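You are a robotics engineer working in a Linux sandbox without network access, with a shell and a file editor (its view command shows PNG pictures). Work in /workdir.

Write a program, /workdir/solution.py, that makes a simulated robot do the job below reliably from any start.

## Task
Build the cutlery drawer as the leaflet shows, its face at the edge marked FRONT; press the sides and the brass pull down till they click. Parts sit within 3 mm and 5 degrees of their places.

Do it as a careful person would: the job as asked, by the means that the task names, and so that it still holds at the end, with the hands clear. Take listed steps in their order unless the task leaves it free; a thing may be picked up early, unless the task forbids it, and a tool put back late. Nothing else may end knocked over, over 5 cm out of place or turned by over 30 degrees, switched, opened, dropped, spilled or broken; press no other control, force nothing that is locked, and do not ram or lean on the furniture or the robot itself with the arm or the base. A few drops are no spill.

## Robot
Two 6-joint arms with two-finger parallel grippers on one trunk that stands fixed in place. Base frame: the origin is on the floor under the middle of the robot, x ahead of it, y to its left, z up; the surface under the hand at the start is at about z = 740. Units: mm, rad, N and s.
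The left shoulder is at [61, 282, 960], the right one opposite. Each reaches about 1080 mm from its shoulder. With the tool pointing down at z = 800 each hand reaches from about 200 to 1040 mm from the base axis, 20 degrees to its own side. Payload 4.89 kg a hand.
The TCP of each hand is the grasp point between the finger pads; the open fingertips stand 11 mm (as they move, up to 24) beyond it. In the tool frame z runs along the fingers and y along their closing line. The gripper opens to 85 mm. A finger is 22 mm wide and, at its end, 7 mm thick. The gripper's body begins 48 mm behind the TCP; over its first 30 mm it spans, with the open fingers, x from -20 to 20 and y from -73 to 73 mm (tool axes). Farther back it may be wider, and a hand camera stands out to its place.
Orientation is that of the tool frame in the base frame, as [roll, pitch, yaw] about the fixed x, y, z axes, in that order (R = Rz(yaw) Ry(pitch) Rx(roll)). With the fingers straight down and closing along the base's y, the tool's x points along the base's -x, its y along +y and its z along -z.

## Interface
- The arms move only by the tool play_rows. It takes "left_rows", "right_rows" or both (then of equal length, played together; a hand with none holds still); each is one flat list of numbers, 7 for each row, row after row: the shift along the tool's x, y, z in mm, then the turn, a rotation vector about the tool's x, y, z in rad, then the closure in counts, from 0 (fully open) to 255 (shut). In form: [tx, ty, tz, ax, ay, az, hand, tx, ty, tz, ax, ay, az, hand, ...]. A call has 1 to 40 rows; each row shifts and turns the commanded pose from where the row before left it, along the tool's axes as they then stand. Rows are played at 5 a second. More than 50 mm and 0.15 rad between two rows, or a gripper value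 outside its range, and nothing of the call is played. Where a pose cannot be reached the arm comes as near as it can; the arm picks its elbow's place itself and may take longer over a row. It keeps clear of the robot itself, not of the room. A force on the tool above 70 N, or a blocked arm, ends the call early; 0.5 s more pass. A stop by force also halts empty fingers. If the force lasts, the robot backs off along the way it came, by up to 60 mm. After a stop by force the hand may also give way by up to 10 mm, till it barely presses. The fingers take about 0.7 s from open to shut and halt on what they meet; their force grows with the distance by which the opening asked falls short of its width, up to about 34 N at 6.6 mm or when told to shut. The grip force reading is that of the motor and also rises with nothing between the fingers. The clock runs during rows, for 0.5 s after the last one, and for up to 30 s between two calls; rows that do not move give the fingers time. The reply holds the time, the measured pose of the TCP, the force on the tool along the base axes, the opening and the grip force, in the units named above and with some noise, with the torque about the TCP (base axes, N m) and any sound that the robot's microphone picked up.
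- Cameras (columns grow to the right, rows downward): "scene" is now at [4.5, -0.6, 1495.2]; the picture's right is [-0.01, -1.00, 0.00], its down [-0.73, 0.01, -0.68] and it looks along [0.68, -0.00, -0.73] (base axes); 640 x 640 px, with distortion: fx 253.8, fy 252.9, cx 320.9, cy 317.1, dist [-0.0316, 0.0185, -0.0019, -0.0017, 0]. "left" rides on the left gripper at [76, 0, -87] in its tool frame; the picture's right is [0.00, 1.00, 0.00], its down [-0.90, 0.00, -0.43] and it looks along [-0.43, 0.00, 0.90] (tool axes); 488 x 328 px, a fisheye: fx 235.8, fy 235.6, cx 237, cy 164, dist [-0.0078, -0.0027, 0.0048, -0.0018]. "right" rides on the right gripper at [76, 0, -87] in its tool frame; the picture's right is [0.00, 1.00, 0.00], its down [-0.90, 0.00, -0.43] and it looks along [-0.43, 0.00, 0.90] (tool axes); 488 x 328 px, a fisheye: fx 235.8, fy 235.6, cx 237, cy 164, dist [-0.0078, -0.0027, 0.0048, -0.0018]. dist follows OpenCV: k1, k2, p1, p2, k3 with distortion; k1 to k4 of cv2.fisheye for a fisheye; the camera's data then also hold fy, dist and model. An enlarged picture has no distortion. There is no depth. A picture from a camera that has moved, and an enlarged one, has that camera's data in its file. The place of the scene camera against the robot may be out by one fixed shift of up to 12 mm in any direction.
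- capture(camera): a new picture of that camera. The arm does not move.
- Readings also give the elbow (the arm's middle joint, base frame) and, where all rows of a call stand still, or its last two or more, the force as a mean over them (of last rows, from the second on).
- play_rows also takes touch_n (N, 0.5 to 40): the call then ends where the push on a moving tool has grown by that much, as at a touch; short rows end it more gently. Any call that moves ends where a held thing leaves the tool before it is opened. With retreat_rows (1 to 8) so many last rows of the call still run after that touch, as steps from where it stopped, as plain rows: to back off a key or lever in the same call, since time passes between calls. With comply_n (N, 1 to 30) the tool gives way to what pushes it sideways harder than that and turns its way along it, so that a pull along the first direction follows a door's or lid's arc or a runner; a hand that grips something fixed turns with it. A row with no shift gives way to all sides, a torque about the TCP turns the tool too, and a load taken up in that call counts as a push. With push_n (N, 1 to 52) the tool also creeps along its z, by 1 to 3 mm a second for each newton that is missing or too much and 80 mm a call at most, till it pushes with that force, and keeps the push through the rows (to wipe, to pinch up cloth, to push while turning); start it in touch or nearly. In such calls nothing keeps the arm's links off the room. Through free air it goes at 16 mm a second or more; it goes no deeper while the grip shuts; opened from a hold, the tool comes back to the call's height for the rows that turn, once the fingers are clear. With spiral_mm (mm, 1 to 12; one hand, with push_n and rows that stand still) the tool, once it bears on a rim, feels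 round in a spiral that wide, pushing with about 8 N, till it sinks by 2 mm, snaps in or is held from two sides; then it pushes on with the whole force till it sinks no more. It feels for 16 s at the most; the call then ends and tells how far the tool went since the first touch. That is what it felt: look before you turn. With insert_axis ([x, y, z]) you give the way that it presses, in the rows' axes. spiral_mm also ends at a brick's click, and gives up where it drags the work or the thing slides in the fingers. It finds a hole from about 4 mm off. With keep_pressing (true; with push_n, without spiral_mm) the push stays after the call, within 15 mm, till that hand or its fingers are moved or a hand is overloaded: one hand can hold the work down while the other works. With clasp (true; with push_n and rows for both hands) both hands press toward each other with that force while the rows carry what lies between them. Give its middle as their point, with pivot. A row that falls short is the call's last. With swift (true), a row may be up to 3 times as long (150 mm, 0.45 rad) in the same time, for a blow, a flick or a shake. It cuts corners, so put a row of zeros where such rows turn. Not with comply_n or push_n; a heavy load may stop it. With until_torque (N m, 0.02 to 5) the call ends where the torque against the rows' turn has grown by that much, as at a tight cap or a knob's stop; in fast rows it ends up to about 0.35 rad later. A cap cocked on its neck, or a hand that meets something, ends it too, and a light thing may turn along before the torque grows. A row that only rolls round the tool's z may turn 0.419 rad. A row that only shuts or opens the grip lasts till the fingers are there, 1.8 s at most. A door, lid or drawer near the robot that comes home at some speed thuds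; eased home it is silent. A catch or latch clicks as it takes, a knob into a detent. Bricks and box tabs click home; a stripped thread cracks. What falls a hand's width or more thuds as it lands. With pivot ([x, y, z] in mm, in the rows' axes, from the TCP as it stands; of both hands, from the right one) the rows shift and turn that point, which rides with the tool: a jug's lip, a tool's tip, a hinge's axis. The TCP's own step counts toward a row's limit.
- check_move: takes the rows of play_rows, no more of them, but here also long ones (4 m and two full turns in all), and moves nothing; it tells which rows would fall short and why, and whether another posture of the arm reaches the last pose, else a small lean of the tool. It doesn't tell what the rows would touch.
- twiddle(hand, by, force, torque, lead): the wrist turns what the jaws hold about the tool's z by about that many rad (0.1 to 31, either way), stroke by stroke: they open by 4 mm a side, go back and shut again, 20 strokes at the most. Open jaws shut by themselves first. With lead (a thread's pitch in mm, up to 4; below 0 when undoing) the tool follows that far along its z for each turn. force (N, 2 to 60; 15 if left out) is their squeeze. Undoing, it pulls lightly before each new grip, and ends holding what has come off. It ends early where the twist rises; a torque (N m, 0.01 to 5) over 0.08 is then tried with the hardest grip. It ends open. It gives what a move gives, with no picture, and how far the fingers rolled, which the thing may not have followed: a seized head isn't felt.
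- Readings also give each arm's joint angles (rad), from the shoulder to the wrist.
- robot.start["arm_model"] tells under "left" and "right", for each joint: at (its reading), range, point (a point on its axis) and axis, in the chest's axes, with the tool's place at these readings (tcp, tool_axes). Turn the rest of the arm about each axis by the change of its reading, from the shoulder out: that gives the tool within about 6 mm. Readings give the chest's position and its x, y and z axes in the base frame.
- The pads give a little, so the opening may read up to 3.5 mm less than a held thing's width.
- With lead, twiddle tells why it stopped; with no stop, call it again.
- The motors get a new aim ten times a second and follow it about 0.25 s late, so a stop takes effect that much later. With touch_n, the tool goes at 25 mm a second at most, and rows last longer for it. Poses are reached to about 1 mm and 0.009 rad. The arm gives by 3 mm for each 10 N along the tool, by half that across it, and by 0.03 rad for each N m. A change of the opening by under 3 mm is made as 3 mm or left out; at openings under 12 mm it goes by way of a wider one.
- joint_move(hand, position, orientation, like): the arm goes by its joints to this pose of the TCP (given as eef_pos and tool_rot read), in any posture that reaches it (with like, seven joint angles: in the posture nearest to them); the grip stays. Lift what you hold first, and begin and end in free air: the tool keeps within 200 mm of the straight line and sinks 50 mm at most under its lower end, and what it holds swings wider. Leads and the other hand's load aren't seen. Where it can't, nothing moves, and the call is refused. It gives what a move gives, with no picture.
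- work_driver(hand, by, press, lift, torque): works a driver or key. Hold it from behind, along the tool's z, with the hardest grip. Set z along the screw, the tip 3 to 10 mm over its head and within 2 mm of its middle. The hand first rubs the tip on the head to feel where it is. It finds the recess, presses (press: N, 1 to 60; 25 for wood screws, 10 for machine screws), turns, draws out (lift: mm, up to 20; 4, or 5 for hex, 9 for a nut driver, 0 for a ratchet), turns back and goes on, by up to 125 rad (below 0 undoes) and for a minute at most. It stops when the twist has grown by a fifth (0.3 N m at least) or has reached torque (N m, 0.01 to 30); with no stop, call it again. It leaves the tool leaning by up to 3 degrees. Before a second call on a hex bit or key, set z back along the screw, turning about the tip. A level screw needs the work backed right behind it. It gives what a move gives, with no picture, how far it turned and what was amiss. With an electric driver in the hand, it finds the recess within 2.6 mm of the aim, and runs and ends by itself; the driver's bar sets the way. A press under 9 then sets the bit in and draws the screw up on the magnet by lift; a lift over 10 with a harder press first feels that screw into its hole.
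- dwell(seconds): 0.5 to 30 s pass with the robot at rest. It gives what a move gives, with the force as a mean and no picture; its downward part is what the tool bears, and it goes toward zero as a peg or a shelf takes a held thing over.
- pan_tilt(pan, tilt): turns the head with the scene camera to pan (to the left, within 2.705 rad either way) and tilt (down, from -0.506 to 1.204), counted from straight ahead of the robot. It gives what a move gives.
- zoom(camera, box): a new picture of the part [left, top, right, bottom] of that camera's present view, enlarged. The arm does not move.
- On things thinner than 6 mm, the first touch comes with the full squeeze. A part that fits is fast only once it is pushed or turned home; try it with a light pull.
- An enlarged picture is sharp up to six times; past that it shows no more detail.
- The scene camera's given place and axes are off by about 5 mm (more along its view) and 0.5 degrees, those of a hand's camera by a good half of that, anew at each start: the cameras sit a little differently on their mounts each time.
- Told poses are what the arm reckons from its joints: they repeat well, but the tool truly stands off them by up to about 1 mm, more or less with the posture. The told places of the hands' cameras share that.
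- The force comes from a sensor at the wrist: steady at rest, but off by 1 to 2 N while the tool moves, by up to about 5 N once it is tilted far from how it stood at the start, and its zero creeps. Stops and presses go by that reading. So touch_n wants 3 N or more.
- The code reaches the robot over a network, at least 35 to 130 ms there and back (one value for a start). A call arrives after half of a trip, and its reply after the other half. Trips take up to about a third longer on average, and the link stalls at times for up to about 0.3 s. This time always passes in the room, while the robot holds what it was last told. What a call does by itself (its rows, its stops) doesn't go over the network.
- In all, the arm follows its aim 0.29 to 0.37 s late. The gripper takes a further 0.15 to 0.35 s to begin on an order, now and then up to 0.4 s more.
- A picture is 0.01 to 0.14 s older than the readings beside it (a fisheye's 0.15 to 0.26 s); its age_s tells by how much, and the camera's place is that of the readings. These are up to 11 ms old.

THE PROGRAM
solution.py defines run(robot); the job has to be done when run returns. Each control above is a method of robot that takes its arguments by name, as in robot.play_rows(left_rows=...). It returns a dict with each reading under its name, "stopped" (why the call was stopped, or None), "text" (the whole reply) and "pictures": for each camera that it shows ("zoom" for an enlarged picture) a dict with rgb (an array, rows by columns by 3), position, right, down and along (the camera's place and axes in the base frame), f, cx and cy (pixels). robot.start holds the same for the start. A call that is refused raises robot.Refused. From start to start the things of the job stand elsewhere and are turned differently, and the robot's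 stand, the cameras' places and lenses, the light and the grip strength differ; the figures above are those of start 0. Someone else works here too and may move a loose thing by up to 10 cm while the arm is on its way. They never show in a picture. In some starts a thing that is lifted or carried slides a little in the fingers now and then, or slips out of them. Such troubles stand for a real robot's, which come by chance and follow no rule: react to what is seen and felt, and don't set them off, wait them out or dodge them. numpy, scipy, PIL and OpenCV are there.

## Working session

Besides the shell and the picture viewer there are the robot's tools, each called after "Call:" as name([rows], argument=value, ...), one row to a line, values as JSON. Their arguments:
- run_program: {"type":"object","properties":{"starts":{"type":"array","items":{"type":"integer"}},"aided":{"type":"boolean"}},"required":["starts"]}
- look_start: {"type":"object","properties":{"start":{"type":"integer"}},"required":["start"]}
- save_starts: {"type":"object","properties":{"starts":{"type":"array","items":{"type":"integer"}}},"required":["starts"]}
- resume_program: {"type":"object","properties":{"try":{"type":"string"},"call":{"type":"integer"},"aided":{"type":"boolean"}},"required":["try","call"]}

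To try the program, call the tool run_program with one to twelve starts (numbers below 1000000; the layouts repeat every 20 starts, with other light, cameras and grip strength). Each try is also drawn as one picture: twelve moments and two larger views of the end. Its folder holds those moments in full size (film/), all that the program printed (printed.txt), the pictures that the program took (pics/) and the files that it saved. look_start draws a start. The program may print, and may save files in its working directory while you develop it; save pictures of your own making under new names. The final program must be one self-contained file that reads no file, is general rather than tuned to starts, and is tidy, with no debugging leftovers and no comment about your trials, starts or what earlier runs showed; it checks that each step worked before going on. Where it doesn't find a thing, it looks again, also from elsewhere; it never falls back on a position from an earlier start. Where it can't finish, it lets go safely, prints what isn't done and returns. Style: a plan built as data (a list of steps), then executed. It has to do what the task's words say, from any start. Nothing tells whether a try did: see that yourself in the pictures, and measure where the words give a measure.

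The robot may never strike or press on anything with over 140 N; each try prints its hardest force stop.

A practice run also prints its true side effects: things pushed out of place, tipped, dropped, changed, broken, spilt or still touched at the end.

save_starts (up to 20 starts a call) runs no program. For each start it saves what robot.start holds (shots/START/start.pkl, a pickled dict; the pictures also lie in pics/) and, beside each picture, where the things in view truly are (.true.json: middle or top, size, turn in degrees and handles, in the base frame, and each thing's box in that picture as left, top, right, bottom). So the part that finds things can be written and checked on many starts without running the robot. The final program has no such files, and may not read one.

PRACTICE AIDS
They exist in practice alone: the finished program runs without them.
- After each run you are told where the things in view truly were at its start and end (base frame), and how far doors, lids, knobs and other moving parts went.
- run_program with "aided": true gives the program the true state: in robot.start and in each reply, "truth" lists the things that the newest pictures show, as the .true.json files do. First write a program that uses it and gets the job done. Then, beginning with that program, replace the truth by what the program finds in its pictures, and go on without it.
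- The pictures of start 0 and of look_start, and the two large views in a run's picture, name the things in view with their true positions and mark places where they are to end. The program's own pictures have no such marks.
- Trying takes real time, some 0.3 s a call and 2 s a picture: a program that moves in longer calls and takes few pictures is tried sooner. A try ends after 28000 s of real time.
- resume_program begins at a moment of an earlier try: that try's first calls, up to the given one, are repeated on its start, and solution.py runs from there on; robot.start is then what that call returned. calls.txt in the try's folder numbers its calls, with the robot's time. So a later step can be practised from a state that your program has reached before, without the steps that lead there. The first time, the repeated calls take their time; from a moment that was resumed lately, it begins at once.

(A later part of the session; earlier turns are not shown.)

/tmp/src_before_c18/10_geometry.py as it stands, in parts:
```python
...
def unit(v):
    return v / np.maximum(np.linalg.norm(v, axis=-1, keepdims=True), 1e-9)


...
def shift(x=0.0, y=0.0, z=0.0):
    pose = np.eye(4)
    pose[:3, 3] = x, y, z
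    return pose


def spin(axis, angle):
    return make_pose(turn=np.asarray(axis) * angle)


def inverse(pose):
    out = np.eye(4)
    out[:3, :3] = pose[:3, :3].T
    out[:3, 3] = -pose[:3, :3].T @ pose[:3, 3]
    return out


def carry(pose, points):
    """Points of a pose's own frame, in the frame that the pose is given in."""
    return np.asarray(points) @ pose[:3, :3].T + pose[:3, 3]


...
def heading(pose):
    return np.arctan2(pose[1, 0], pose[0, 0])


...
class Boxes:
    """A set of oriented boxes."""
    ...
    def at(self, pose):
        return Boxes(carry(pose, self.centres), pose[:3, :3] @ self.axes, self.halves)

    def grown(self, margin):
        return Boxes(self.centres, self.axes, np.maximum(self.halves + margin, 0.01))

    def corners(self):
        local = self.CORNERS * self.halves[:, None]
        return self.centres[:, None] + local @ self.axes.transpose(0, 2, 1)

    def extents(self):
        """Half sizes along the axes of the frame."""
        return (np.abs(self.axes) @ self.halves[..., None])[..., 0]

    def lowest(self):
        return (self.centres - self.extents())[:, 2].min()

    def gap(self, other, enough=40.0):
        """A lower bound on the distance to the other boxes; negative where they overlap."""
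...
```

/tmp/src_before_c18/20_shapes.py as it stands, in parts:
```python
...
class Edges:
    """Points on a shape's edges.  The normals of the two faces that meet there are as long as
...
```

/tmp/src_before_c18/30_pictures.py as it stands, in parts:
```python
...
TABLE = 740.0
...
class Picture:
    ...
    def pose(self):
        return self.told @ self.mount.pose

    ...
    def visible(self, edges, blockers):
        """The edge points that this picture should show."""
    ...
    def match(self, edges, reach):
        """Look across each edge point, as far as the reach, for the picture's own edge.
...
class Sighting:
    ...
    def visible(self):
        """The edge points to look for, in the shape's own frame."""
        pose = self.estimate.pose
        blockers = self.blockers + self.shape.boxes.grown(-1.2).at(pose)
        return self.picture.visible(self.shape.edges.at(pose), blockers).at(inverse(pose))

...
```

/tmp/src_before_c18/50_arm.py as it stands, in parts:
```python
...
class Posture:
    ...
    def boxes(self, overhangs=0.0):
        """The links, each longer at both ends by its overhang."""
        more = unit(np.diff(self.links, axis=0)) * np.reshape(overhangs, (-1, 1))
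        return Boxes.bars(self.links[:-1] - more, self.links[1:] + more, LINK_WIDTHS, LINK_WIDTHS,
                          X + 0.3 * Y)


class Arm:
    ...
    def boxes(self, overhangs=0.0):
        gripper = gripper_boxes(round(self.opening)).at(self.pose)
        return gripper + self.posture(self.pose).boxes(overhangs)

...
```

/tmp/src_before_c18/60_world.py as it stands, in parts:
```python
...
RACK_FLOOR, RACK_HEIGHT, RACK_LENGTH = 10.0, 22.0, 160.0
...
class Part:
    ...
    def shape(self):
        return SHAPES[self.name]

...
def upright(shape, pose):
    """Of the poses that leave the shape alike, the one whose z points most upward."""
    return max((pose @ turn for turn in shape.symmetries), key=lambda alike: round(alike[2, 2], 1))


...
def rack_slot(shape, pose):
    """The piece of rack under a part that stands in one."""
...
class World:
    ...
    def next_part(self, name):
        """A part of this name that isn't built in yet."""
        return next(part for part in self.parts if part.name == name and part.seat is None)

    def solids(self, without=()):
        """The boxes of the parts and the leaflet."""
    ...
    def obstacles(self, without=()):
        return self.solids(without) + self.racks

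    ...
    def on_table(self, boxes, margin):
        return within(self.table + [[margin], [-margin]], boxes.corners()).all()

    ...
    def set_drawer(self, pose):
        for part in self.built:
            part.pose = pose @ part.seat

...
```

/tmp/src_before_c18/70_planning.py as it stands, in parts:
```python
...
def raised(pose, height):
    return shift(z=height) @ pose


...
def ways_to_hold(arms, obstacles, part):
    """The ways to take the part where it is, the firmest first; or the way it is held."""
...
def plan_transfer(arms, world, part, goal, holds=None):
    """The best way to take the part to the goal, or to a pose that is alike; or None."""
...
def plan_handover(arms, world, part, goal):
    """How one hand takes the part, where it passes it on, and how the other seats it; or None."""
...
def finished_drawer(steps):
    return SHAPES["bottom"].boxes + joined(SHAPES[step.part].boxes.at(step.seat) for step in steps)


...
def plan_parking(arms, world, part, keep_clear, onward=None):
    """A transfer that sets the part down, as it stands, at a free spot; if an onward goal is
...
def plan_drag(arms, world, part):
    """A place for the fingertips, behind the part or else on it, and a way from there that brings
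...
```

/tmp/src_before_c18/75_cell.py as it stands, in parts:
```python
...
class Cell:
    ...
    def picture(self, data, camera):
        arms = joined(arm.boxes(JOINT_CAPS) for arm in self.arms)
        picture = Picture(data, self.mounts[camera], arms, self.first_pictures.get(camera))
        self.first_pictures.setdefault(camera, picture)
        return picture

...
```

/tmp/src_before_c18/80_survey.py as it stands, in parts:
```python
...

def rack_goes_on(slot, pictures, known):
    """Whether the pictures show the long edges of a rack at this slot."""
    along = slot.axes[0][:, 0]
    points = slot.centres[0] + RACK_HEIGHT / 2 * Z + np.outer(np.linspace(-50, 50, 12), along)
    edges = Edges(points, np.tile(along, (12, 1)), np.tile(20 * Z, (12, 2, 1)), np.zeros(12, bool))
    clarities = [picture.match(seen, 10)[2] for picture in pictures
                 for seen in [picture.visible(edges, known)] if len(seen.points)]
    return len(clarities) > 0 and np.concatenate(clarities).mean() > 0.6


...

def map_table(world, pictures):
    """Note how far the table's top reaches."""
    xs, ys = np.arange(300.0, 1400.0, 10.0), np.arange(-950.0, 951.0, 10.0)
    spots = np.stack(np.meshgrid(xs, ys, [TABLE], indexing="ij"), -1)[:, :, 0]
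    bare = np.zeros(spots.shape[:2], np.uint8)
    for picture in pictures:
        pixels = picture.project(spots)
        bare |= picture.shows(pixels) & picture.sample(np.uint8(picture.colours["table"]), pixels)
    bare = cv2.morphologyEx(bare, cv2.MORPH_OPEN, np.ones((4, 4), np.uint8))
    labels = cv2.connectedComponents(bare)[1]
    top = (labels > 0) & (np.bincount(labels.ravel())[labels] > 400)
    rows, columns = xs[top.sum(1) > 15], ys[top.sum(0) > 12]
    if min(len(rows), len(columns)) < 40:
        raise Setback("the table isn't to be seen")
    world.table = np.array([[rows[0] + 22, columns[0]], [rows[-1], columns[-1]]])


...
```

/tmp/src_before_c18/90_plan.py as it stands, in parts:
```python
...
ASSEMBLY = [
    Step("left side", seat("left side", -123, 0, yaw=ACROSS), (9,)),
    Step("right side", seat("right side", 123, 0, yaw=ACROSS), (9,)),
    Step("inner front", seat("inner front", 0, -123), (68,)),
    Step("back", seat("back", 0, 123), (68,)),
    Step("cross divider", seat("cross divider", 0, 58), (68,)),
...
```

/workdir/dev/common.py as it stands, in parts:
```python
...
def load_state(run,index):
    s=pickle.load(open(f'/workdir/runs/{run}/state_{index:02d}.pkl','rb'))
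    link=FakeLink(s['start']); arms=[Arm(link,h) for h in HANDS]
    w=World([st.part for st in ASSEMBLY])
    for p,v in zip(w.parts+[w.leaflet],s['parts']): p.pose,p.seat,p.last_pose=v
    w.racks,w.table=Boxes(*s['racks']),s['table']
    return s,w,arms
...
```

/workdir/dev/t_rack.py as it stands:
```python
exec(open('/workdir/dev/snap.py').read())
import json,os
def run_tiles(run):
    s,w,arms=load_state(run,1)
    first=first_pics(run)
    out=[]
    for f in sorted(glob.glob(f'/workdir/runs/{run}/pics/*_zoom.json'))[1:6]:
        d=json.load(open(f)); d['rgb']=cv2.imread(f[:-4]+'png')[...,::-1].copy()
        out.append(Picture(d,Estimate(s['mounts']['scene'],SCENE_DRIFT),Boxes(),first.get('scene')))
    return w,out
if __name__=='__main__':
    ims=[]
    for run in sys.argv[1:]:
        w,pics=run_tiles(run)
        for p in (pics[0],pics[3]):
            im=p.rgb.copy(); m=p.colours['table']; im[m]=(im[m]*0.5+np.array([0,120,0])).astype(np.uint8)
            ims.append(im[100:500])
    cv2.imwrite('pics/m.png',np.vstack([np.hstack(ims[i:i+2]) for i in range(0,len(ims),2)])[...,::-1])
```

View /workdir/pics/m.png

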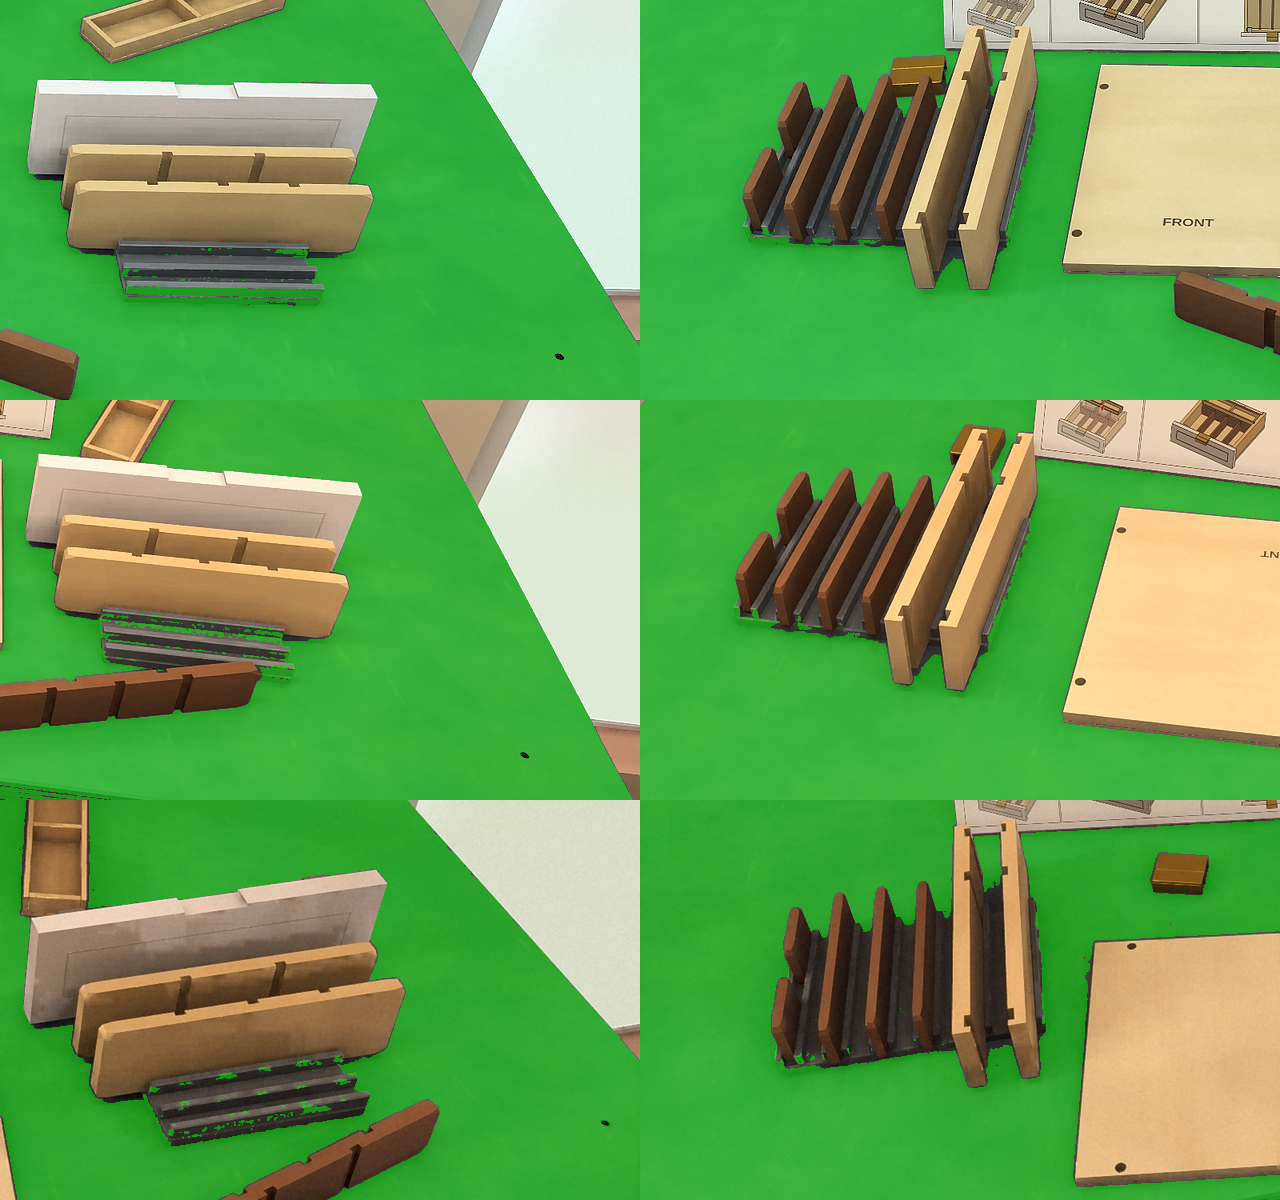

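```bash
cd /workdir && export OMP_NUM_THREADS=1 OPENBLAS_NUM_THREADS=1 && cat > dev/t_rack2.py <<'EOF'
__name__='x'
exec(open('/workdir/dev/t_rack.py').read())
def prof(slot,way,pictures,known,offs,reach=1.5):
    along = slot.axes[0][:, 0]; out=[]
    for o in offs:
        points = slot.centres[0] - RACK_HEIGHT / 2 * Z + o*way + np.outer(np.linspace(-50, 50, 12), along)
        edges = Edges(points, np.tile(along, (12, 1)), np.tile(20 * Z, (12, 2, 1)), np.zeros(12, bool))
        c = [picture.match(seen, reach)[2] for picture in pictures for seen in [picture.visible(edges, known)] if len(seen.points)]
        out.append(np.concatenate(c).mean() if c else -1)
    return out
offs=np.arange(0,120,3)
print(' '*32+''.join(str(o//10%10) for o in offs))
for run in sorted(os.listdir('runs')):
    if not run.startswith(('047','048')): continue
    w,pics=run_tiles(run)
    known=w.solids().grown(12)
    for part in w.loose:
        slot=rack_slot(part.shape,part.pose)
        if not len(slot) or part.name not in ('inner front','right side','face'): continue
        for sg in (-1,1):
            way=sg*slot.axes[0][:,1]
            if part.name=='inner front' and way[0]>0: continue
            if part.name=='right side' and way[1]>0: continue
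            if part.name=='face' and way[0]<0: continue
            print(f'{run[4:]} {part.name:14s} {sg:2d}     ',''.join('.' if v<0 else str(min(9,int(v*10))) if v>0.2 else ' ' for v in prof(slot,way,pics,known,offs)))
EOF
python3 dev/t_rack2.py | sort -k2,2 -s
```

```text
                                0000111222333344455566667778889999000111
start250 face            1      ........................................
start251 face            1      ........................................
start252 face            1      ........................................
start253 face            1      ........................................
start254 face            1      ........................................
start255 face            1      ........................................
start256 face            1      ........................................
start257 face            1      ........................................
start258 face            1      ........................................
start259 face            1      ........................................
start260 face            1      ........................................
start261 face            1      ........................................
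start262 face            1      ........................................
start263 face            1      ........................................
start265 face            1      ........................................
start266 face            1      ........................................
start267 face            1      ........................................
start269 face            1      ........................................
start250 inner front    -1      ......999 999 999999959522435           
start251 inner front    -1      ......2993999 9 9999965    22   ....... 
start252 inner front    -1      ...... 9 899989 9979854     4 ..........
start253 inner front    -1      ......9 359999 9995999.........34   42  
start254 inner front    -1      ......99 9996925997.....................
start255 inner front    -1      ......9 999999..........................
start256 inner front    -1      .....................62     22          
start257 inner front    -1      ......99 999 9  99 99555224342          
start258 inner front    -1      ......99 999999 6969864                 
start259 inner front    -1      ...... 96399989289999954 22332          
start260 inner front    -1      ......992999 93299 99872 3534           
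start261 inner front    -1      ......95 7999.................... 2 3 2 
start262 inner front    -1      ......99 999 96 9949652       ..........
start263 inner front    -1      ......944 99992999 99554 2242           
start264 inner front    -1      ......9  89999 999 99632                
start265 inner front    -1      ......99 999999 9939774323232           
start266 inner front    -1      ......992999999299 97553 3222           
start267 inner front    -1      ......99 999999 89598963 2233           
start268 inner front    -1      ......99299979 369299742  22            
start269 inner front    -1      ......999 9 9 9899999974  443           
start250 right side     -1      .......55        .......................
start251 right side     -1      .......532             .................
start252 right side     -1      .......72      .........................
start253 right side     -1      .......65        .......................
start254 right side     -1      .......65    2        ..................
start255 right side     -1      .......64             3.................
start256 right side     -1      .......52    ...........................
start257 right side     -1      .......52 ..............................
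start258 right side     -1      .......542         .....................
start259 right side     -1      .......543        ......................
start260 right side     -1      .......54        .......................
start261 right side     -1      .......442  2          2 ...............
start262 right side     -1      .......63          .....    2  33       
start263 right side     -1      .......4................................
start264 right side     -1      .......52   ............................
start265 right side     -1      .......652         .....................
start266 right side     -1      .......45   2      3 ...................
start267 right side     -1      .......52   ............................
start268 right side     -1      .......732      2                       
start269 right side     -1      .......46...............................
```

```bash
cd /workdir && export OMP_NUM_THREADS=1 OPENBLAS_NUM_THREADS=1 && cat dev/ed.py && python3 - <<'EOF'
exec(open('dev/ed.py').read())
s=open('src/80_survey.py').read()
a=s.index('def rack_goes_on'); b=s.index('def map_table')
new='''def rack_goes_on(slot, offset, pictures, known):
    """Whether the pictures show the long edges of a rack at this offset from a slot: at its foot
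    and at its top, as far as these aren't hidden."""
    along, means = slot.axes[0][:, 0], []
    line = slot.centres[0] + offset + np.outer(np.linspace(-50, 50, 12), along)
    for points in (line - RACK_HEIGHT / 2 * Z, line + RACK_HEIGHT / 2 * Z):
        edges = Edges(points, np.tile(along, (12, 1)), np.tile(20 * Z, (12, 2, 1)), np.zeros(12))
        clarities = [picture.match(seen, 5)[2] for picture in pictures
                     for seen in [picture.visible(edges, known)] if len(seen.points)]
        means += [np.concatenate(clarities).mean()] if clarities else []
    return min(means, default=0) > 0.6


def map_racks(world, pictures):
    """Note the racks under the parts, and how far they go on beside them."""
    known = world.solids().grown(12)
    for slot in (rack_slot(part.shape, part.pose) for part in world.loose):
        if not len(slot) or slot.gap(world.bottom.boxes()) < -5:
            continue
        across, width = slot.axes[0][:, 1], slot.halves[0, 1]
        ends = [sign * max(itertools.takewhile(
            lambda far: rack_goes_on(slot, sign * far * across, pictures, known),
            range(20, 110, 4)), default=width) for sign in (-1, 1)]
        world.racks += slot.grown((np.ptp(ends) / 2 - width) * Y).at(shift(*np.mean(ends) * across))


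'''
open('src/80_survey.py','w').write(s[:a]+new+s[b:])
EOF
cat > dev/t_rack3.py <<'EOF'
__name__='x'
exec(open('/workdir/dev/t_rack.py').read())
for run in sorted(os.listdir('runs')):
    if not run.startswith(tuple(sys.argv[1:])) or not os.path.exists(f'runs/{run}/state_00.pkl'): continue
    try: w,pics=run_tiles(run)
    except Exception as e: continue
    if len(pics)<5: continue
    old=w.racks; w.racks=Boxes(); t=time.time(); map_racks(w,pics); t=time.time()-t
    out=[]
    for name,ax,sg in (('inner front',0,-1),('face',0,1),('right side',1,-1),('short divider',1,1)):
        part=w.next_part(name)
        if part.pose is None: out.append('-'); continue
        way=part.pose[:3,1]; way=way*np.sign(way[ax])*sg
        r=[]
        for R in (old,w.racks):
            near=R[np.linalg.norm(R.centres[:,:2]-part.pose[:2,3],axis=1)<140]
            r.append(((near.corners()-part.pose[:3,3])@way).max() if len(near) else -1)
        out.append('%s %3.0f>%3.0f'%(name[:5],*r))
    print(run,*out,len(old),len(w.racks),'%.1fs'%t,sep='  ')
EOF
python3 dev/t_rack3.py 04
```

```text
def sub(path, old, new, count=1):
    path='/workdir/src/'+path if not path.startswith('/') else path
    s=open(path).read()
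    assert old in s, (path, old[:60])
    open(path,'w').write(s.replace(old,new,count))
def between(path, first, last, new):
    """replace from the text `first` up to (not including) the text `last` (None = end)"""
    path='/workdir/src/'+path if not path.startswith('/') else path
    s=open(path).read(); a=s.index(first); b=s.index(last,a+1) if last else len(s)
    open(path,'w').write(s[:a]+new+s[b:])
042_start230  inner  94> 68  face  17> 18  right  35> 24  short  12> 12  15  10  0.3s
042_start231  inner  94> 68  face  17> 18  right  35> 24  short  12> 12  15  10  0.3s
042_start232  inner  94> 64  face  18> 18  right  35> 24  short  14> 14  15  10  0.2s
042_start233  inner  74> 76  face  18> 18  right  35> 24  short  12> 12  14  10  0.3s
042_start234  inner  74> 72  face  18> 18  right  35> 24  short  12> 12  14  10  0.3s
042_start235  inner  74> 60  face  18> 18  right  35> 24  short  12> 12  14  10  0.2s
042_start237  inner 114> 72  face  17> 18  right  35> 28  short  12> 12  16  10  0.3s
042_start241  inner  54> 56  face  18> 18  right  35> 24  short  12> 12  13  10  0.2s
042_start246  inner  94> 64  face  18> 18  right  35> 24  short  12> 12  15  10  0.3s
042_start249  inner  94> 68  face  18> 18  right  35> 28  short  12> 12  15  10  0.2s
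043_start236  inner  98> 64  face  17> 18  right  35> 24  short  12> 12  17  10  0.2s
043_start238  inner  94> 68  face  18> 17  right  35> 24  short  12> 12  15  10  0.2s
043_start239  inner  94> 64  face  17> 18  right  35> 24  short  12> 12  15  10  0.3s
043_start240  inner 114> 80  face  17> 18  right  35> 24  short  12> 12  16  10  0.2s
043_start242  inner  94> 68  face  18> 18  right  35> 24  short  13> 13  15  10  0.3s
043_start243  inner  94> 68  face  18> 17  right  35> 24  short  12> 12  15  10  0.3s
043_start244  inner  94> 68  face -109>-108  right  35> 24  short  32> 12  15  9  0.2s
043_start245  inner  94> 68  face  18> 17  right  35> 24  short  12> 12  15  10  0.3s
043_start247  inner  94> 72  face  18> 17  right  35> 24  short  13> 13  15  10  0.3s
043_start248  inner  94> 64  face  -1> -1  right  35> 24  short  12> 12  14  9  0.2s
044_start50  inner  94> 68  face  18> 18  right  35> 24  short  12> 12  15  10  0.2s
044_start51  inner  94> 68  face  18> 18  right  35> 24  short  13> 13  15  10  0.3s
044_start52  inner  94> 68  face  18> 18  right  35> 24  short  12> 12  15  10  0.2s
044_start53  inner  74> 76  face  18> 18  right  35> 24  short  12> 12  14  10  0.2s
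044_start54  inner  74> 72  face  17> 17  right  35> 24  short  12> 12  14  10  0.2s
044_start55  inner  74> 60  face  17> 17  right  35> 24  short  12> 12  14  10  0.2s
044_start56  inner  99> 69  face  17> 17  right  35> 24  short  12> 12  14  11  0.2s
044_start57  inner  94> 68  face  18> 18  right  35> 20  short  12> 12  15  10  0.3s
047_start250  inner 114> 72  face  18> 18  right  35> 24  short  12> 12  16  10  0.3s
047_start251  inner  94> 68  face  18> 18  right  35> 24  short  12> 12  15  10  0.3s
047_start252  inner  94> 64  face  18> 18  right  35> 24  short  12> 12  15  10  0.2s
047_start253  inner 114> 80  face  18> 18  right  35> 24  short  12> 12  16  10  0.2s
047_start254  inner  74> 72  face  18> 18  right  35> 24  short  13> 13  14  10  0.3s
047_start255  inner  74> 60  face  18> 18  right  35> 24  short  12> 12  15  10  0.2s
047_start256  inner  99> 65  face  17> 17  right  35> 24  short  13> 13  14  11  0.2s
047_start257  inner  94> 72  face  17> 17  right  35> 20  short  12> 12  15  10  0.2s
047_start258  inner  94> 68  face  18> 18  right  35> 24  short  12> 12  15  10  0.2s
047_start259  inner  94> 72  face  17> 17  right  35> 24  short  12> 12  15  10  0.2s
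048_start260  inner 114> 80  face  18> 18  right  35> 24  short  12> 12  16  10  0.2s
048_start261  inner  54> 56  face  18> 18  right  35> 24  short  12> 12  12  9  0.2s
048_start262  inner  94> 68  face  17> 17  right  35> 24  short  12> 12  15  10  0.2s
048_start263  inner  94> 68  face  17> 17  right  35> 24  short  12> 12  15  10  0.3s
048_start264  inner  94> 68  face -109>-109  right  35> 24  short  12> 12  14  9  0.2s
048_start265  inner  94> 68  face  17> 17  right  35> 24  short  12> 12  15  10  0.2s
048_start266  inner  94> 72  face  18> 18  right  35> 24  short  12> 12  15  10  0.2s
048_start267  inner  94> 68  face  18> 18  right  35> 24  short  12> 12  15  10  0.2s
048_start268  inner  94> 68  face  -1> -1  right  35> 24  short  12> 12  14  9  0.2s
048_start269  inner  94> 72  face  18> 18  right  35> 32  short  12> 12  15  10  0.2s
```

```bash
cd /workdir && export OMP_NUM_THREADS=1 OPENBLAS_NUM_THREADS=1 && for v in "5 0.7" "5 0.78" "4 0.65"; do set -- $v; sed -i "s/picture.match(seen, [0-9]*)\[2\] for picture in pictures/picture.match(seen, $1)[2] for picture in pictures/; s/return min(means, default=0) > .*/return min(means, default=0) > $2/" src/80_survey.py; echo $v; python3 dev/t_rack3.py 04 | sed 's/>/> /g' | awk '{for(i=1;i<=NF;i++){if($i=="inner")a=a" "$(i+2); if($i=="right")b=b" "$(i+2)}} END{print a; print b}'; done
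```

```text
5 0.7
 68 64 60 76 72 60 64 56 64 64 64 64 64 80 64 64 64 68 68 64 68 64 68 76 72 60 65 68 72 64 64 80 72 60 65 68 64 68 68 56 64 68 64 68 68 68 68 72
 24 24 20 24 24 24 20 24 24 20 20 24 20 24 20 24 20 24 24 24 24 20 24 24 24 20 20 20 24 24 24 24 24 24 20 20 20 24 24 24 24 24 20 24 24 24 24 20
5 0.78
 68 64 60 76 72 60 64 56 60 64 58 64 64 68 64 64 64 68 68 64 68 64 68 76 72 60 65 64 72 64 64 80 72 60 65 64 64 68 68 56 64 64 64 64 68 68 64 68
 24 24 20 24 24 20 20 20 24 20 20 24 20 24 20 24 20 20 20 24 24 20 24 24 24 20 20 20 24 20 20 24 24 24 20 20 20 20 24 20 20 24 20 20 20 20 24 20
4 0.65
 64 64 60 20 72 60 64 56 64 64 64 64 64 68 68 64 64 68 68 64 64 64 68 20 72 60 65 64 68 64 64 80 72 60 65 68 64 68 68 56 64 20 64 64 68 68 64 68
 24 24 20 20 24 24 20 24 24 28 20 24 24 24 20 24 20 24 20 24 24 20 24 24 24 20 20 20 24 20 20 24 24 20 20 20 24 24 24 24 24 24 20 24 24 20 24 20
```

```bash
cd /workdir && export OMP_NUM_THREADS=1 OPENBLAS_NUM_THREADS=1 && sed -i "s/picture.match(seen, [0-9]*)\[2\] for picture in pictures/picture.match(seen, 5)[2] for picture in pictures/; s/return min(means, default=0) > .*/return min(means, default=0) > 0.75/" src/80_survey.py && cat > dev/t_280.py <<'EOF'
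__name__='x'
exec(open('/workdir/dev/t_rack.py').read())
w1,pics=run_tiles('048_start260'); w1.racks=Boxes(); map_racks(w1,pics)
s,w,arms=load_state('048_start260',4); w.racks=w1.racks
w.set_drawer(shift(716,35,746)@spin(Z,np.radians(-86)))
w.next_part('cross divider').pose=shift(640,420,762.5)@spin(Z,np.radians(67))
part=w.next_part('inner front'); step=ASSEMBLY[2]
goal=w.bottom.pose@step.seat; ob=w.obstacles(without=[part])
print('table',w.table); print(np.c_[w.racks.centres,w.racks.extents()][w.racks.centres[:,1]<0])
for x in (624,634):
    part.pose=shift(x,-294,746)@spin(Z,np.radians(-94))@spin(X,np.pi/2)
    H=list(ways_to_hold(arms,ob,part)); print('holds',len(H),[(h.arm.side,round(h.cost,1),h.grasp.opening) for h in H[:6]])
    for n,f in (('transfer',lambda:plan_transfer(arms,w,part,goal)),('handover',lambda:plan_handover(arms,w,part,goal)),('drag',lambda:plan_drag(arms,w,part))):
        t=time.time(); r=f(); print(n,r is not None,round(time.time()-t,1), r if n=='drag' else '')
EOF
python3 dev/t_280.py
```

```text
table [[ 552. -600.]
 [1250.  680.]]
[[ 698.11 -295.54  751.     41.2    80.1    11.  ]
 [ 770.07 -295.42  751.     14.11   80.02   11.  ]
 [ 820.3  -295.58  751.     17.56   80.01   11.  ]]
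holds 0 []
transfer False 0.3 
handover False 3.3 
drag True 3.1 (array([ 634.09, -149.65,  740.  ]), array([ -4.19, -59.85,   0.  ]))
holds 0 []
transfer False 0.3 
handover False 3.2 
drag True 2.9 (array([ 644.09, -149.65,  740.  ]), array([ -10.46, -149.63,    0.  ]))
```

```bash
cd /workdir && export OMP_NUM_THREADS=1 OPENBLAS_NUM_THREADS=1 && cat > dev/t_holes.py <<'EOF'
__name__='x'
exec(open('/workdir/dev/t_rack.py').read())
runs=[r for r in sorted(os.listdir('runs')) if r.startswith(('047','048'))]
RACKS={}
def case(seed):
    rng=np.random.default_rng(seed)
    run=runs[rng.integers(len(runs))]; idx=int(rng.integers(2,15))
    if run not in RACKS:
        w1,pics=run_tiles(run); w1.racks=Boxes(); map_racks(w1,pics); RACKS[run]=w1.racks
    s,w,arms=load_state(run,idx); w.racks=RACKS[run]; step=ASSEMBLY[idx-2]
    part=w.next_part(step.part)
    if part.pose is None: return None
    goal=w.bottom.pose@step.seat; ob=w.obstacles(without=[part]); start=part.pose
    for _ in range(300):
        u=rng.choice([0,0,rng.uniform(),1]); place=(1-u)*start[:2,3]+u*goal[:2,3]+rng.normal(0,55,2)
        yaw=heading(start if rng.uniform()>u else goal)+rng.normal(0,0.2)
        roll=rng.choice([1,-1])*np.pi/2 if step.part not in('till','pull') else rng.choice([0,np.pi,np.pi/2,0])
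        P=shift(*place,0)@spin(Z,yaw)@spin(X,roll)
        on_bottom=np.all(np.abs(carry(inverse(w.bottom.pose),np.r_[place,0])[:2])<115)
        P=raised(P,TABLE+(12.05 if on_bottom else 0)-part.shape.boxes.at(P).lowest())
        if not w.on_table(part.shape.hull.grown(-part.shape.half*0.8).at(P),0): continue
        if part.shape.boxes.at(P).gap(ob)<0: continue
        if rng.uniform()<0.6:
            way=spin(Z,rng.uniform(0,6.28))[:3,0]
            for k in range(25):
                Q=shift(*(2*way))@P
                if part.shape.boxes.at(Q).gap(ob)<0: break
                P=Q
            if not w.on_table(part.shape.hull.grown(-part.shape.half*0.8).at(P),0): continue
        part.pose=upright(part.shape,P); return run,idx,w,arms,part,step,goal
def play(c):
    run,idx,w,arms,part,step,goal=c; trail=[]
    keep=finished_drawer(ASSEMBLY).at(w.bottom.pose)
    for _ in range(6):
        if plan_transfer(arms,w,part,goal): return trail+['transfer']
        if plan_parking(arms,w,part,keep,goal): return trail+['park+']
        if plan_handover(arms,w,part,goal): return trail+['handover']
        d=plan_drag(arms,w,part)
        if d:
            way=d[1]-(0 if d[0][2]>TABLE else 22*unit(d[1])*0+10*unit(d[1])); part.pose=shift(*way)@part.pose; trail.append('drag'); continue
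        t=plan_parking(arms,w,part,keep)
        if t: part.pose=t.goal; trail.append('park'); continue
        break
    return trail+['FAIL']
if sys.argv[1:] and sys.argv[1].isdigit():
  for seed in range(int(sys.argv[1]),int(sys.argv[2])):
    c=case(seed)
    if not c: continue
    P=c[4].pose; t=time.time(); r=play(c)
    print(seed,c[0],c[1],c[4].name,P[:3,3].round(),'rel',carry(inverse(c[2].bottom.pose),P[:3,3]).round(),'up',P[2,:3].round(1),r,'%.0fs'%(time.time()-t),flush=True)
EOF
(timeout 560 python3 dev/t_holes.py 0 200 > /tmp/h0.txt 2>&1 &) ; timeout 560 python3 dev/t_holes.py 200 400 > /tmp/h1.txt 2>&1; cat /tmp/h0.txt /tmp/h1.txt | wc -l; cat /tmp/h0.txt /tmp/h1.txt | grep -o "\['.*\]" | sort | uniq -c | sort -rn; grep -h "FAIL\|Error" /tmp/h0.txt /tmp/h1.txt
```

```text
31
     14 ['handover']
      6 ['transfer']
      5 ['drag', 'handover']
      2 ['park', 'handover']
      2 ['drag', 'drag', 'FAIL']
      1 ['park+']
      1 ['park', 'park', 'park', 'park', 'park', 'park', 'FAIL']
5 048_start263 12 face [ 755. -406.  772.] rel [ -1. 322.  26.] up [ 0. -1.  0.] ['drag', 'drag', 'FAIL'] 27s
9 047_start258 13 pull [912. 440. 761.] rel [216. 434.  15.] up [0. 1. 0.] ['park', 'park', 'park', 'park', 'park', 'park', 'FAIL'] 273s
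203 047_start256 12 face [ 714. -425.  772.] rel [341.  57.  26.] up [ 0. -1.  0.] ['drag', 'drag', 'FAIL'] 25s
```

```bash
cd /workdir; for r in $(ls runs | grep -E '^0(4[0-35-9]|50|3)'); do grep -ho "the [a-z ]* slipped" runs/$r/log.txt runs/$r/printed.txt 2>/dev/null | sed "s/^/$r /"; done | awk '{$1=""; print}' | sort | uniq -c | sort -rn; grep -l "face slipped" runs/*/log.txt runs/*/printed.txt
```

```text
     11  the long divider slipped
      9  the left side slipped
      8  the pull slipped
      7  the back slipped
      6  the till slipped
      6  the short divider slipped
      4  the cross divider slipped
      3  the inner front slipped
      3  the face slipped
      2  the right side slipped
runs/022_start128/log.txt
runs/023_start142/log.txt
runs/027_start183/log.txt
runs/027_start184/log.txt
runs/028_start21/log.txt
runs/028_start23/log.txt
runs/028_start24/log.txt
runs/028_start25/log.txt
runs/028_start26/log.txt
runs/033_start34/log.txt
runs/042_start233/log.txt
runs/044_start55/log.txt
runs/044_start57/log.txt
runs/048_start266/log.txt
```

```bash
cd /workdir && cat dev/x_281.py dev/x_till.py dev/x_a.py dev/build.sh; cat runs/051_start281/log.txt | head -60; head -5 runs/051_start281/calls.txt; grep -n "" runs/050_start281/calls.txt | sed -n '640,900p' | cut -c1-110 | head -5; wc -l runs/050_start281/calls.txt; cat src/50_arm.py
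```

```text
def run(robot):
    s = pickle.load(open('/workdir/runs/048_start261/state_14.pkl', 'rb'))['start']
    log('START', robot.start['text'])
    robot.start = {**s, **robot.start, 'pictures': s['pictures'], 'arm_model': s['arm_model']}
    cell = Cell(robot, [st.part for st in ASSEMBLY]); arm = cell.arms[0]; arm.closure = 255
    def look(tag):
        cell.from_afar(np.array([720., 60, 790]), 200); T = list(_truth()); cell.capture(arm)
        log(tag, 'tcp', arm.pose[:3, 3], 'force', arm.force, 'moment', arm.link.readings['left_moment'], 'open', arm.opening)
        for t in T:
            if any(k in t['name'] for k in ('till', 'side', 'cross', 'bottom')): log('    ', t['name'], t['centre'], t['yaw'], t.get('tilt'))
    look('closed')
    start = arm.aim
    log('lift', arm.touch(raised(start, 39), 15)); look('lifted')
    arm.move(raised(start, 48)); look('raised')
    p = arm.aim[:3, 3]
    arm.move(shift(*p) @ spin(Z, 0.8) @ shift(*-p) @ arm.aim); look('turned')
RESUME=('016_start73',14)
_play=Arm.play
def play(self, poses, **o):
    r=_play(self, poses, **o)
    c=CELL[0]; B=c.world.bottom.pose
    if np.linalg.norm(self.pose[:3,3]-carry(B,(0,88,90)))<45:
        c.link.call('capture',camera=self.side)
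        T=[(P,t) for n,P,t in true_parts(_truth()) if n=='till']
        log('     ~', o, 'tool', carry(inverse(B),self.pose[:3,3]).round(1), 'F', self.force, 'open', self.opening, 'till', T and (carry(inverse(B),T[0][0][:3,3]).round(1), T[0][1].get('tilt')))
    return r
Arm.play=play
RESUME=('044_start55',12); STOP_AT=13; LOST=(476,'face',(900,-235,800),1); ATTEMPTS=3
#!/bin/bash
# usage: build.sh [extra files appended]
cd /workdir; cat src/[0-9]*.py "$@" > solution.py; python3 -m py_compile solution.py
START time_s: 989.7
left_eef_pos: [654.2, 57.1, 828.0]
left_tool_rot: [-3.14, 0.005, -3.101]
left_force: [-0.8, -0.6, 2.5]
left_mean force: [-0.32, -0.09, 1.26]
left_moment: [-0.04, -0.09, 0.06]
left_gripper_width: 6.0
left_grasp_force: 56.8
left_joint angles: [0.354, 0.663, 0.0, 1.522, 2.19, 1.571, 0.394]
left_elbow: [303.1, 323.3, 1295.1]
right_eef_pos: [420.7, -680.4, 1030.3]
right_tool_rot: [-3.14, 0.003, 3.138]
right_force: [0.0, 0.7, 0.1]
right_mean force: [0.25, 0.31, 0.37]
right_moment: [-0.08, 0.01, -0.02]
right_gripper_width: 18.8
right_grasp_force: 0.0
right_joint angles: [-0.932, -0.126, 0.0, 1.979, 1.857, 1.569, -0.929]
right_elbow: [34.0, -373.0, 1381.9]
left joints allow a turn about the tool's z of: [3.316, -2.618]
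chest position: [-0.1, 0.1, 960.0]
chest axes: [[1.0, 0.0, 0.0001], [0.0, 1.0, 0.0], [-0.0001, 0.0, 1.0]]
head pan, tilt: [0.113, 0.623]
heard: pop, pop
closed tcp [654.2  57.1 828. ] force [-0.8 -0.6  2.5] moment [-0.04, -0.09, 0.06] open 6.0
     drawer bottom [740.0, 62.0, 746.0] 94.0 0
     cross divider [683.0, 55.0, 777.0] 94.0 0
     top till [654.0, 56.0, 810.0] -88.0 1
     left drawer side [749.0, -67.0, 783.0] 94.0 10
     right drawer side [731.0, 190.0, 783.0] 94.0 9
lift False
lifted tcp [653.9  57.5 865.8] force [ 0.4  0.7 -1.1] moment [-0.1, 0.06, 0.0] open 6.0
     drawer bottom [740.0, 62.0, 746.0] 94.0 0
     cross divider [683.0, 55.0, 778.0] 94.0 0
     top till [653.0, 57.0, 848.0] -88.0 1
     left drawer side [749.0, -67.0, 783.0] 94.0 10
     right drawer side [731.0, 190.0, 783.0] 94.0 9
raised tcp [653.8  57.3 875.4] force [ 0.5  1.2 -1.6] moment [-0.16, 0.07, 0.0] open 6.0
     drawer bottom [740.0, 62.0, 746.0] 94.0 0
     cross divider [683.0, 55.0, 778.0] 94.0 0
     top till [653.0, 57.0, 858.0] -88.0 1
     left drawer side [749.0, -67.0, 783.0] 94.0 10
     right drawer side [731.0, 190.0, 783.0] 94.0 9
turned tcp [654.2  57.2 875.2] force [ 0.1  0.7 -1.7] moment [-0.1, 0.02, 0.0] open 6.0
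     drawer bottom [740.0, 62.0, 746.0] 94.0 0
     cross divider [683.0, 55.0, 778.0] 94.0 0
     top till [654.0, 56.0, 858.0] -42.0 1
     left drawer side [749.0, -67.0, 783.0] 94.0 10
     right drawer side [731.0, 190.0, 783.0] 94.0 9
1 2.7 s play_rows
2 5.8 s play_rows
3 5.9 s zoom
4 6.1 s zoom
5 6.2 s zoom
640:640 1081.2 s play_rows
641:641 1082.5 s play_rows
642:642 1083.8 s play_rows
643:643 1085.2 s play_rows
644:644 1086.5 s play_rows
855 runs/050_start281/calls.txt
# ---------------------------------------------------------------------------------------------
# The arms
# ---------------------------------------------------------------------------------------------

FULL_OPENING = 85.0
POINT_DOWN = np.diag([-1.0, 1.0, -1.0, 1.0])
CAMERA_MOUNT = shift(76, 0, -87) @ spin(Y, -0.445)
TURN_LIMIT = 3.02
LINK_WIDTHS = np.array([120.0, 115.0, 95.0, 90.0, 90.0, 85.0])
JOINT_CAPS = np.array([60.0, 57.0, 47.0, 45.0, 45.0, 0.0])


def tip_reach(opening):
    """How far the fingertips stand beyond the TCP."""
    return 24.0 - 57.0 * (1 - np.sqrt(1 - ((opening / 2 - 6.5) / 57.0) ** 2))


@lru_cache(maxsize=None)
def gripper_boxes(opening):
    """The gripper with its camera, in the tool frame; the first four boxes are the fingers."""
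    pad, tip = opening / 2, tip_reach(opening)
    knuckle = 57 + 5 * opening / FULL_OPENING, -63 - 24 * opening / FULL_OPENING
    layers = [(11, pad, pad + 7.5, tip - 38, tip),
              (11, pad + 3, pad + 13, tip - 38, tip - 10),
              (14, pad, pad + 21, tip - 45, tip - 38),
              (14, pad, pad + 31.5, tip - 57, tip - 45),
              (19, 7 + pad / 4, pad + 20, -60, tip - 50),
              (20, 0, knuckle[0] + 7, -95, -56)]
    spans = [(-x, x, side * y0, side * y1, z0, z1)
             for x, y0, y1, z0, z1 in layers for side in (-1, 1)]
    couplers = Boxes.bars([(0, side * (pad + 25.5), tip - 51) for side in (-1, 1)],
                          [(0, side * knuckle[0], knuckle[1]) for side in (-1, 1)], 13, 22)
    body = Boxes.spans(*spans, (-19, 19, -36, 36, -62, -51), (-30, 30, -42, 42, -88, -64),
                       (-40, 40, -44, 44, -200, -88), (-58, -30, -18, 18, -126, -79))
    camera = Boxes.spans((-13, 13, -16, 16, -30, -1), (-48, -13, -7, 7, -24, -11))
    return body + couplers + camera.at(CAMERA_MOUNT)


def look_down(place, yaw=0.0):
    return shift(*place) @ spin(Z, yaw) @ POINT_DOWN


@dataclass
class Posture:
    """How an arm stands: its reach to spare, its last joint's angle and its links' ends."""
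    spare: float
    turn: float
    links: np.ndarray

    @property
    def feasible(self):
        return self.spare > -2 and abs(self.turn) < TURN_LIMIT

    @property
    def easy(self):
        """Whether there is room left for corrections."""
        return self.spare > 4 and abs(self.turn) < TURN_LIMIT - 0.05

    @property
    def strain(self):
        return max(0, 30 - self.spare) / 25 + 10 * max(0, abs(self.turn) - TURN_LIMIT + 0.2)

    def boxes(self, overhangs=0.0):
        """The links, each longer at both ends by its overhang."""
        more = unit(np.diff(self.links, axis=0)) * np.reshape(overhangs, (-1, 1))
        return Boxes.bars(self.links[:-1] - more, self.links[1:] + more, LINK_WIDTHS, LINK_WIDTHS,
                          X + 0.3 * Y)


class Arm:
    """One arm: its kinematics, its moves and its load, whose pose in the tool frame is the hold."""

    def __init__(self, link, side):
        self.link, self.side = link, side
        self.sign = 1.0 if side == "left" else -1.0
        model = link.readings["arm_model"][side]
        points, across = np.array(model["point"]), unit(np.array(model["axis"][1]))
        in_plane = points - np.outer((points - points[0]) @ across, across)
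        tool_z = np.array(model["tool_axes"])[2]
        wrist_axis = np.array(model["axis"][5])
        wrist = points[5] + wrist_axis * ((points[6] - points[5]) @ wrist_axis)
        self.base = np.array(link.readings["chest position"]) + points[0]
        self.upper = np.linalg.norm(in_plane[3] - in_plane[1])
        self.fore = np.linalg.norm(in_plane[4] - in_plane[3])
        self.offset = (wrist - points[0]) @ across
        self.wrist_length = abs((wrist - points[4]) @ wrist_axis)
        self.tool_length = abs((model["tcp"] - wrist) @ tool_z)
        self.pitch_limit = model["range"][4][1] - 0.1
        self.aim, self.closure = self.pose, 0
        self.load, self.hold, self.grasp = None, None, None

    @property
    def pose(self):
        pose = shift(*self.link.readings[f"{self.side}_eef_pos"])
        angles = self.link.readings[f"{self.side}_tool_rot"]
        pose[:3, :3] = Rotation.from_euler("xyz", angles).as_matrix()
        return pose

    @property
    def opening(self):
        return self.link.readings[f"{self.side}_gripper_width"]

    @property
    def force(self):
        return np.array(self.link.readings[f"{self.side}_force"])

    def boxes(self, overhangs=0.0):
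        gripper = gripper_boxes(round(self.opening)).at(self.pose)
        return gripper + self.posture(self.pose).boxes(overhangs)

    def moving(self):
        """The boxes of the gripper and its load, in the tool frame."""
        gripper = gripper_boxes(round(self.opening))
        return gripper + self.load.shape.boxes.at(self.hold) if self.load else gripper

    def posture(self, pose):
        """The elbow-up posture that gives this pose."""
        wrist = pose[:3, 3] - self.tool_length * pose[:3, 2] - self.base
        radius = max(np.hypot(*wrist[:2]), 200.0)
        azimuth = np.arctan2(wrist[1], wrist[0]) - np.arcsin(self.offset / radius)
        ahead = np.array([np.cos(azimuth), np.sin(azimuth), 0.0])
        across = np.array([-ahead[1], ahead[0], 0.0])
        tool_ahead, tool_up = pose[:3, 2] @ ahead, pose[2, 2]
        bend = np.hypot(tool_ahead, tool_up)
        wrist_axis = (tool_ahead * Z - tool_up * ahead) / max(bend, 1e-6)
        end = wrist - self.wrist_length * wrist_axis - self.offset * across
        span = np.linalg.norm(end)
        cosine = (span ** 2 + self.upper ** 2 - self.fore ** 2) / (2 * span * self.upper)
        rise = np.arctan2(end[2], end @ ahead) + np.arccos(np.clip(cosine, -1, 1))
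        elbow = self.upper * (np.cos(rise) * ahead + np.sin(rise) * Z)
        forearm = np.arctan2((end - elbow) @ ahead, (end - elbow)[2]) % (2 * np.pi)
        pitch = forearm + np.arctan2(tool_ahead, -tool_up)
        spare = min(self.upper + self.fore - 4 - span, span - 260, 400 * (bend - 0.45),
                    400 * (self.pitch_limit - pitch))
        inside = self.offset * across
        links = self.base + np.array([inside, elbow + inside, elbow, end, end + inside, wrist,
                                      wrist + 140 * pose[:3, 2]])
        turn = np.arctan2(wrist_axis @ pose[:3, 1], -wrist_axis @ pose[:3, 0])
        return Posture(spare, turn, links)

    def way(self, start, goal, step=45.0, turn_step=0.13):
        """Poses on the straight way to the goal; the wrist turns round the side it has room on."""
        axis = np.cross(start[:3, 2], goal[:3, 2])
        swing = unit(axis) * np.arctan2(np.linalg.norm(axis), start[:3, 2] @ goal[:3, 2])
        twist = heading(inverse(make_pose(turn=swing) @ start) @ goal)
        by_joint = self.posture(goal).turn - self.posture(start).turn
        twist += 2 * np.pi * round((by_joint - twist) / (2 * np.pi))
        travel = goal[:3, 3] - start[:3, 3]
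        count = int(max(1, np.ceil(np.linalg.norm(travel) / step),
                        np.ceil(np.hypot(twist, np.linalg.norm(swing)) / turn_step)))
        return [moved_to(make_pose(turn=swing * t) @ start @ spin(Z, twist * t),
                         start[:3, 3] + travel * t) for t in np.arange(1, count + 1) / count]

    def rows(self, poses):
        """The rows that lead through the poses, with the aim that each one leaves."""
        rows, aims, aim = [], [], self.aim
        for pose in poses:
            step = difference(pose, aim)
            step = np.r_[step[:3].round(1), step[3:].round(4)]
            aim = aim @ make_pose(step[:3], step[3:])
            rows.append([*map(float, step), self.closure])
            aims.append(aim)
        return rows, aims

    def play(self, poses, **options):
        """Move through the poses; returns why the move was stopped, or None."""
        for first in range(0, len(poses), 40):
            rows, aims = self.rows(poses[first:first + 40])
            reply = self.link.call("play_rows", **{f"{self.side}_rows": sum(rows, [])}, **options)
            self.aim = self.pose if reply["stopped"] or "push_n" in options else aims[-1]
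            if self.load:
                self.follow_load(reply["stopped"] or "")
            if reply["stopped"]:
                return reply["stopped"]
        return None

    def follow_load(self, stop):
        self.load.pose = self.pose @ self.hold
        if "left the tool" in stop or self.opening < self.grasp.width - 4.5:
            part, self.load = self.load, None
            part.lose()
            raise Setback(f"the {part.name} slipped out of the {self.side} hand")

    def move(self, *goals, step=45.0):
        """Go through free air, on straight ways through the goals, and come to rest at the last."""
        poses = [self.aim]
        for goal in goals:
            poses += self.way(poses[-1], goal, step)
        for _ in range(3):
            stopped = self.play(poses[1:] + poses[-1:])
            if stopped:
                raise Setback(f"the {self.side} hand was stopped: {stopped}")
            astray = np.abs(difference(self.pose, goals[-1]))
            if astray[:3].max() < 1.0 and astray[3:].max() < 0.009:
                return
            self.aim = self.pose
            poses = [self.aim, *self.way(self.aim, goals[-1])]
        if astray[:3].max() > 6:
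            raise Setback(f"the {self.side} hand fell short of its goal")

    def touch(self, goal, force):
        """Go slowly toward the goal; returns whether something was met on the way."""
        return self.play(self.way(self.aim, goal, 4.0), touch_n=force) is not None

    def set_opening(self, opening):
        closure = int(round(255 * (1 - np.clip(opening / FULL_OPENING, 0, 1))))
        if closure != self.closure:
            self.closure = closure
            self.play([self.aim])


class Link:
    """The line to the robot; it keeps the newest readings, and counts the catches that hold."""

    def __init__(self, robot):
        self.robot = robot
        self.readings = dict(robot.start)
        self.latched, self.popped = 0, False

    def call(self, control, **arguments):
        try:
            reply = getattr(self.robot, control)(**arguments)
        except self.robot.Refused as refusal:
            raise Setback(f"{control} was refused: {refusal}") from refusal
        self.readings.update(reply)
        heard = reply["text"].partition("heard:")[2].partition("\n")[0]
        self.latched += heard.count("snap") + heard.count("click") - heard.count("pop")
        self.popped |= "pop" in heard
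        return reply
```

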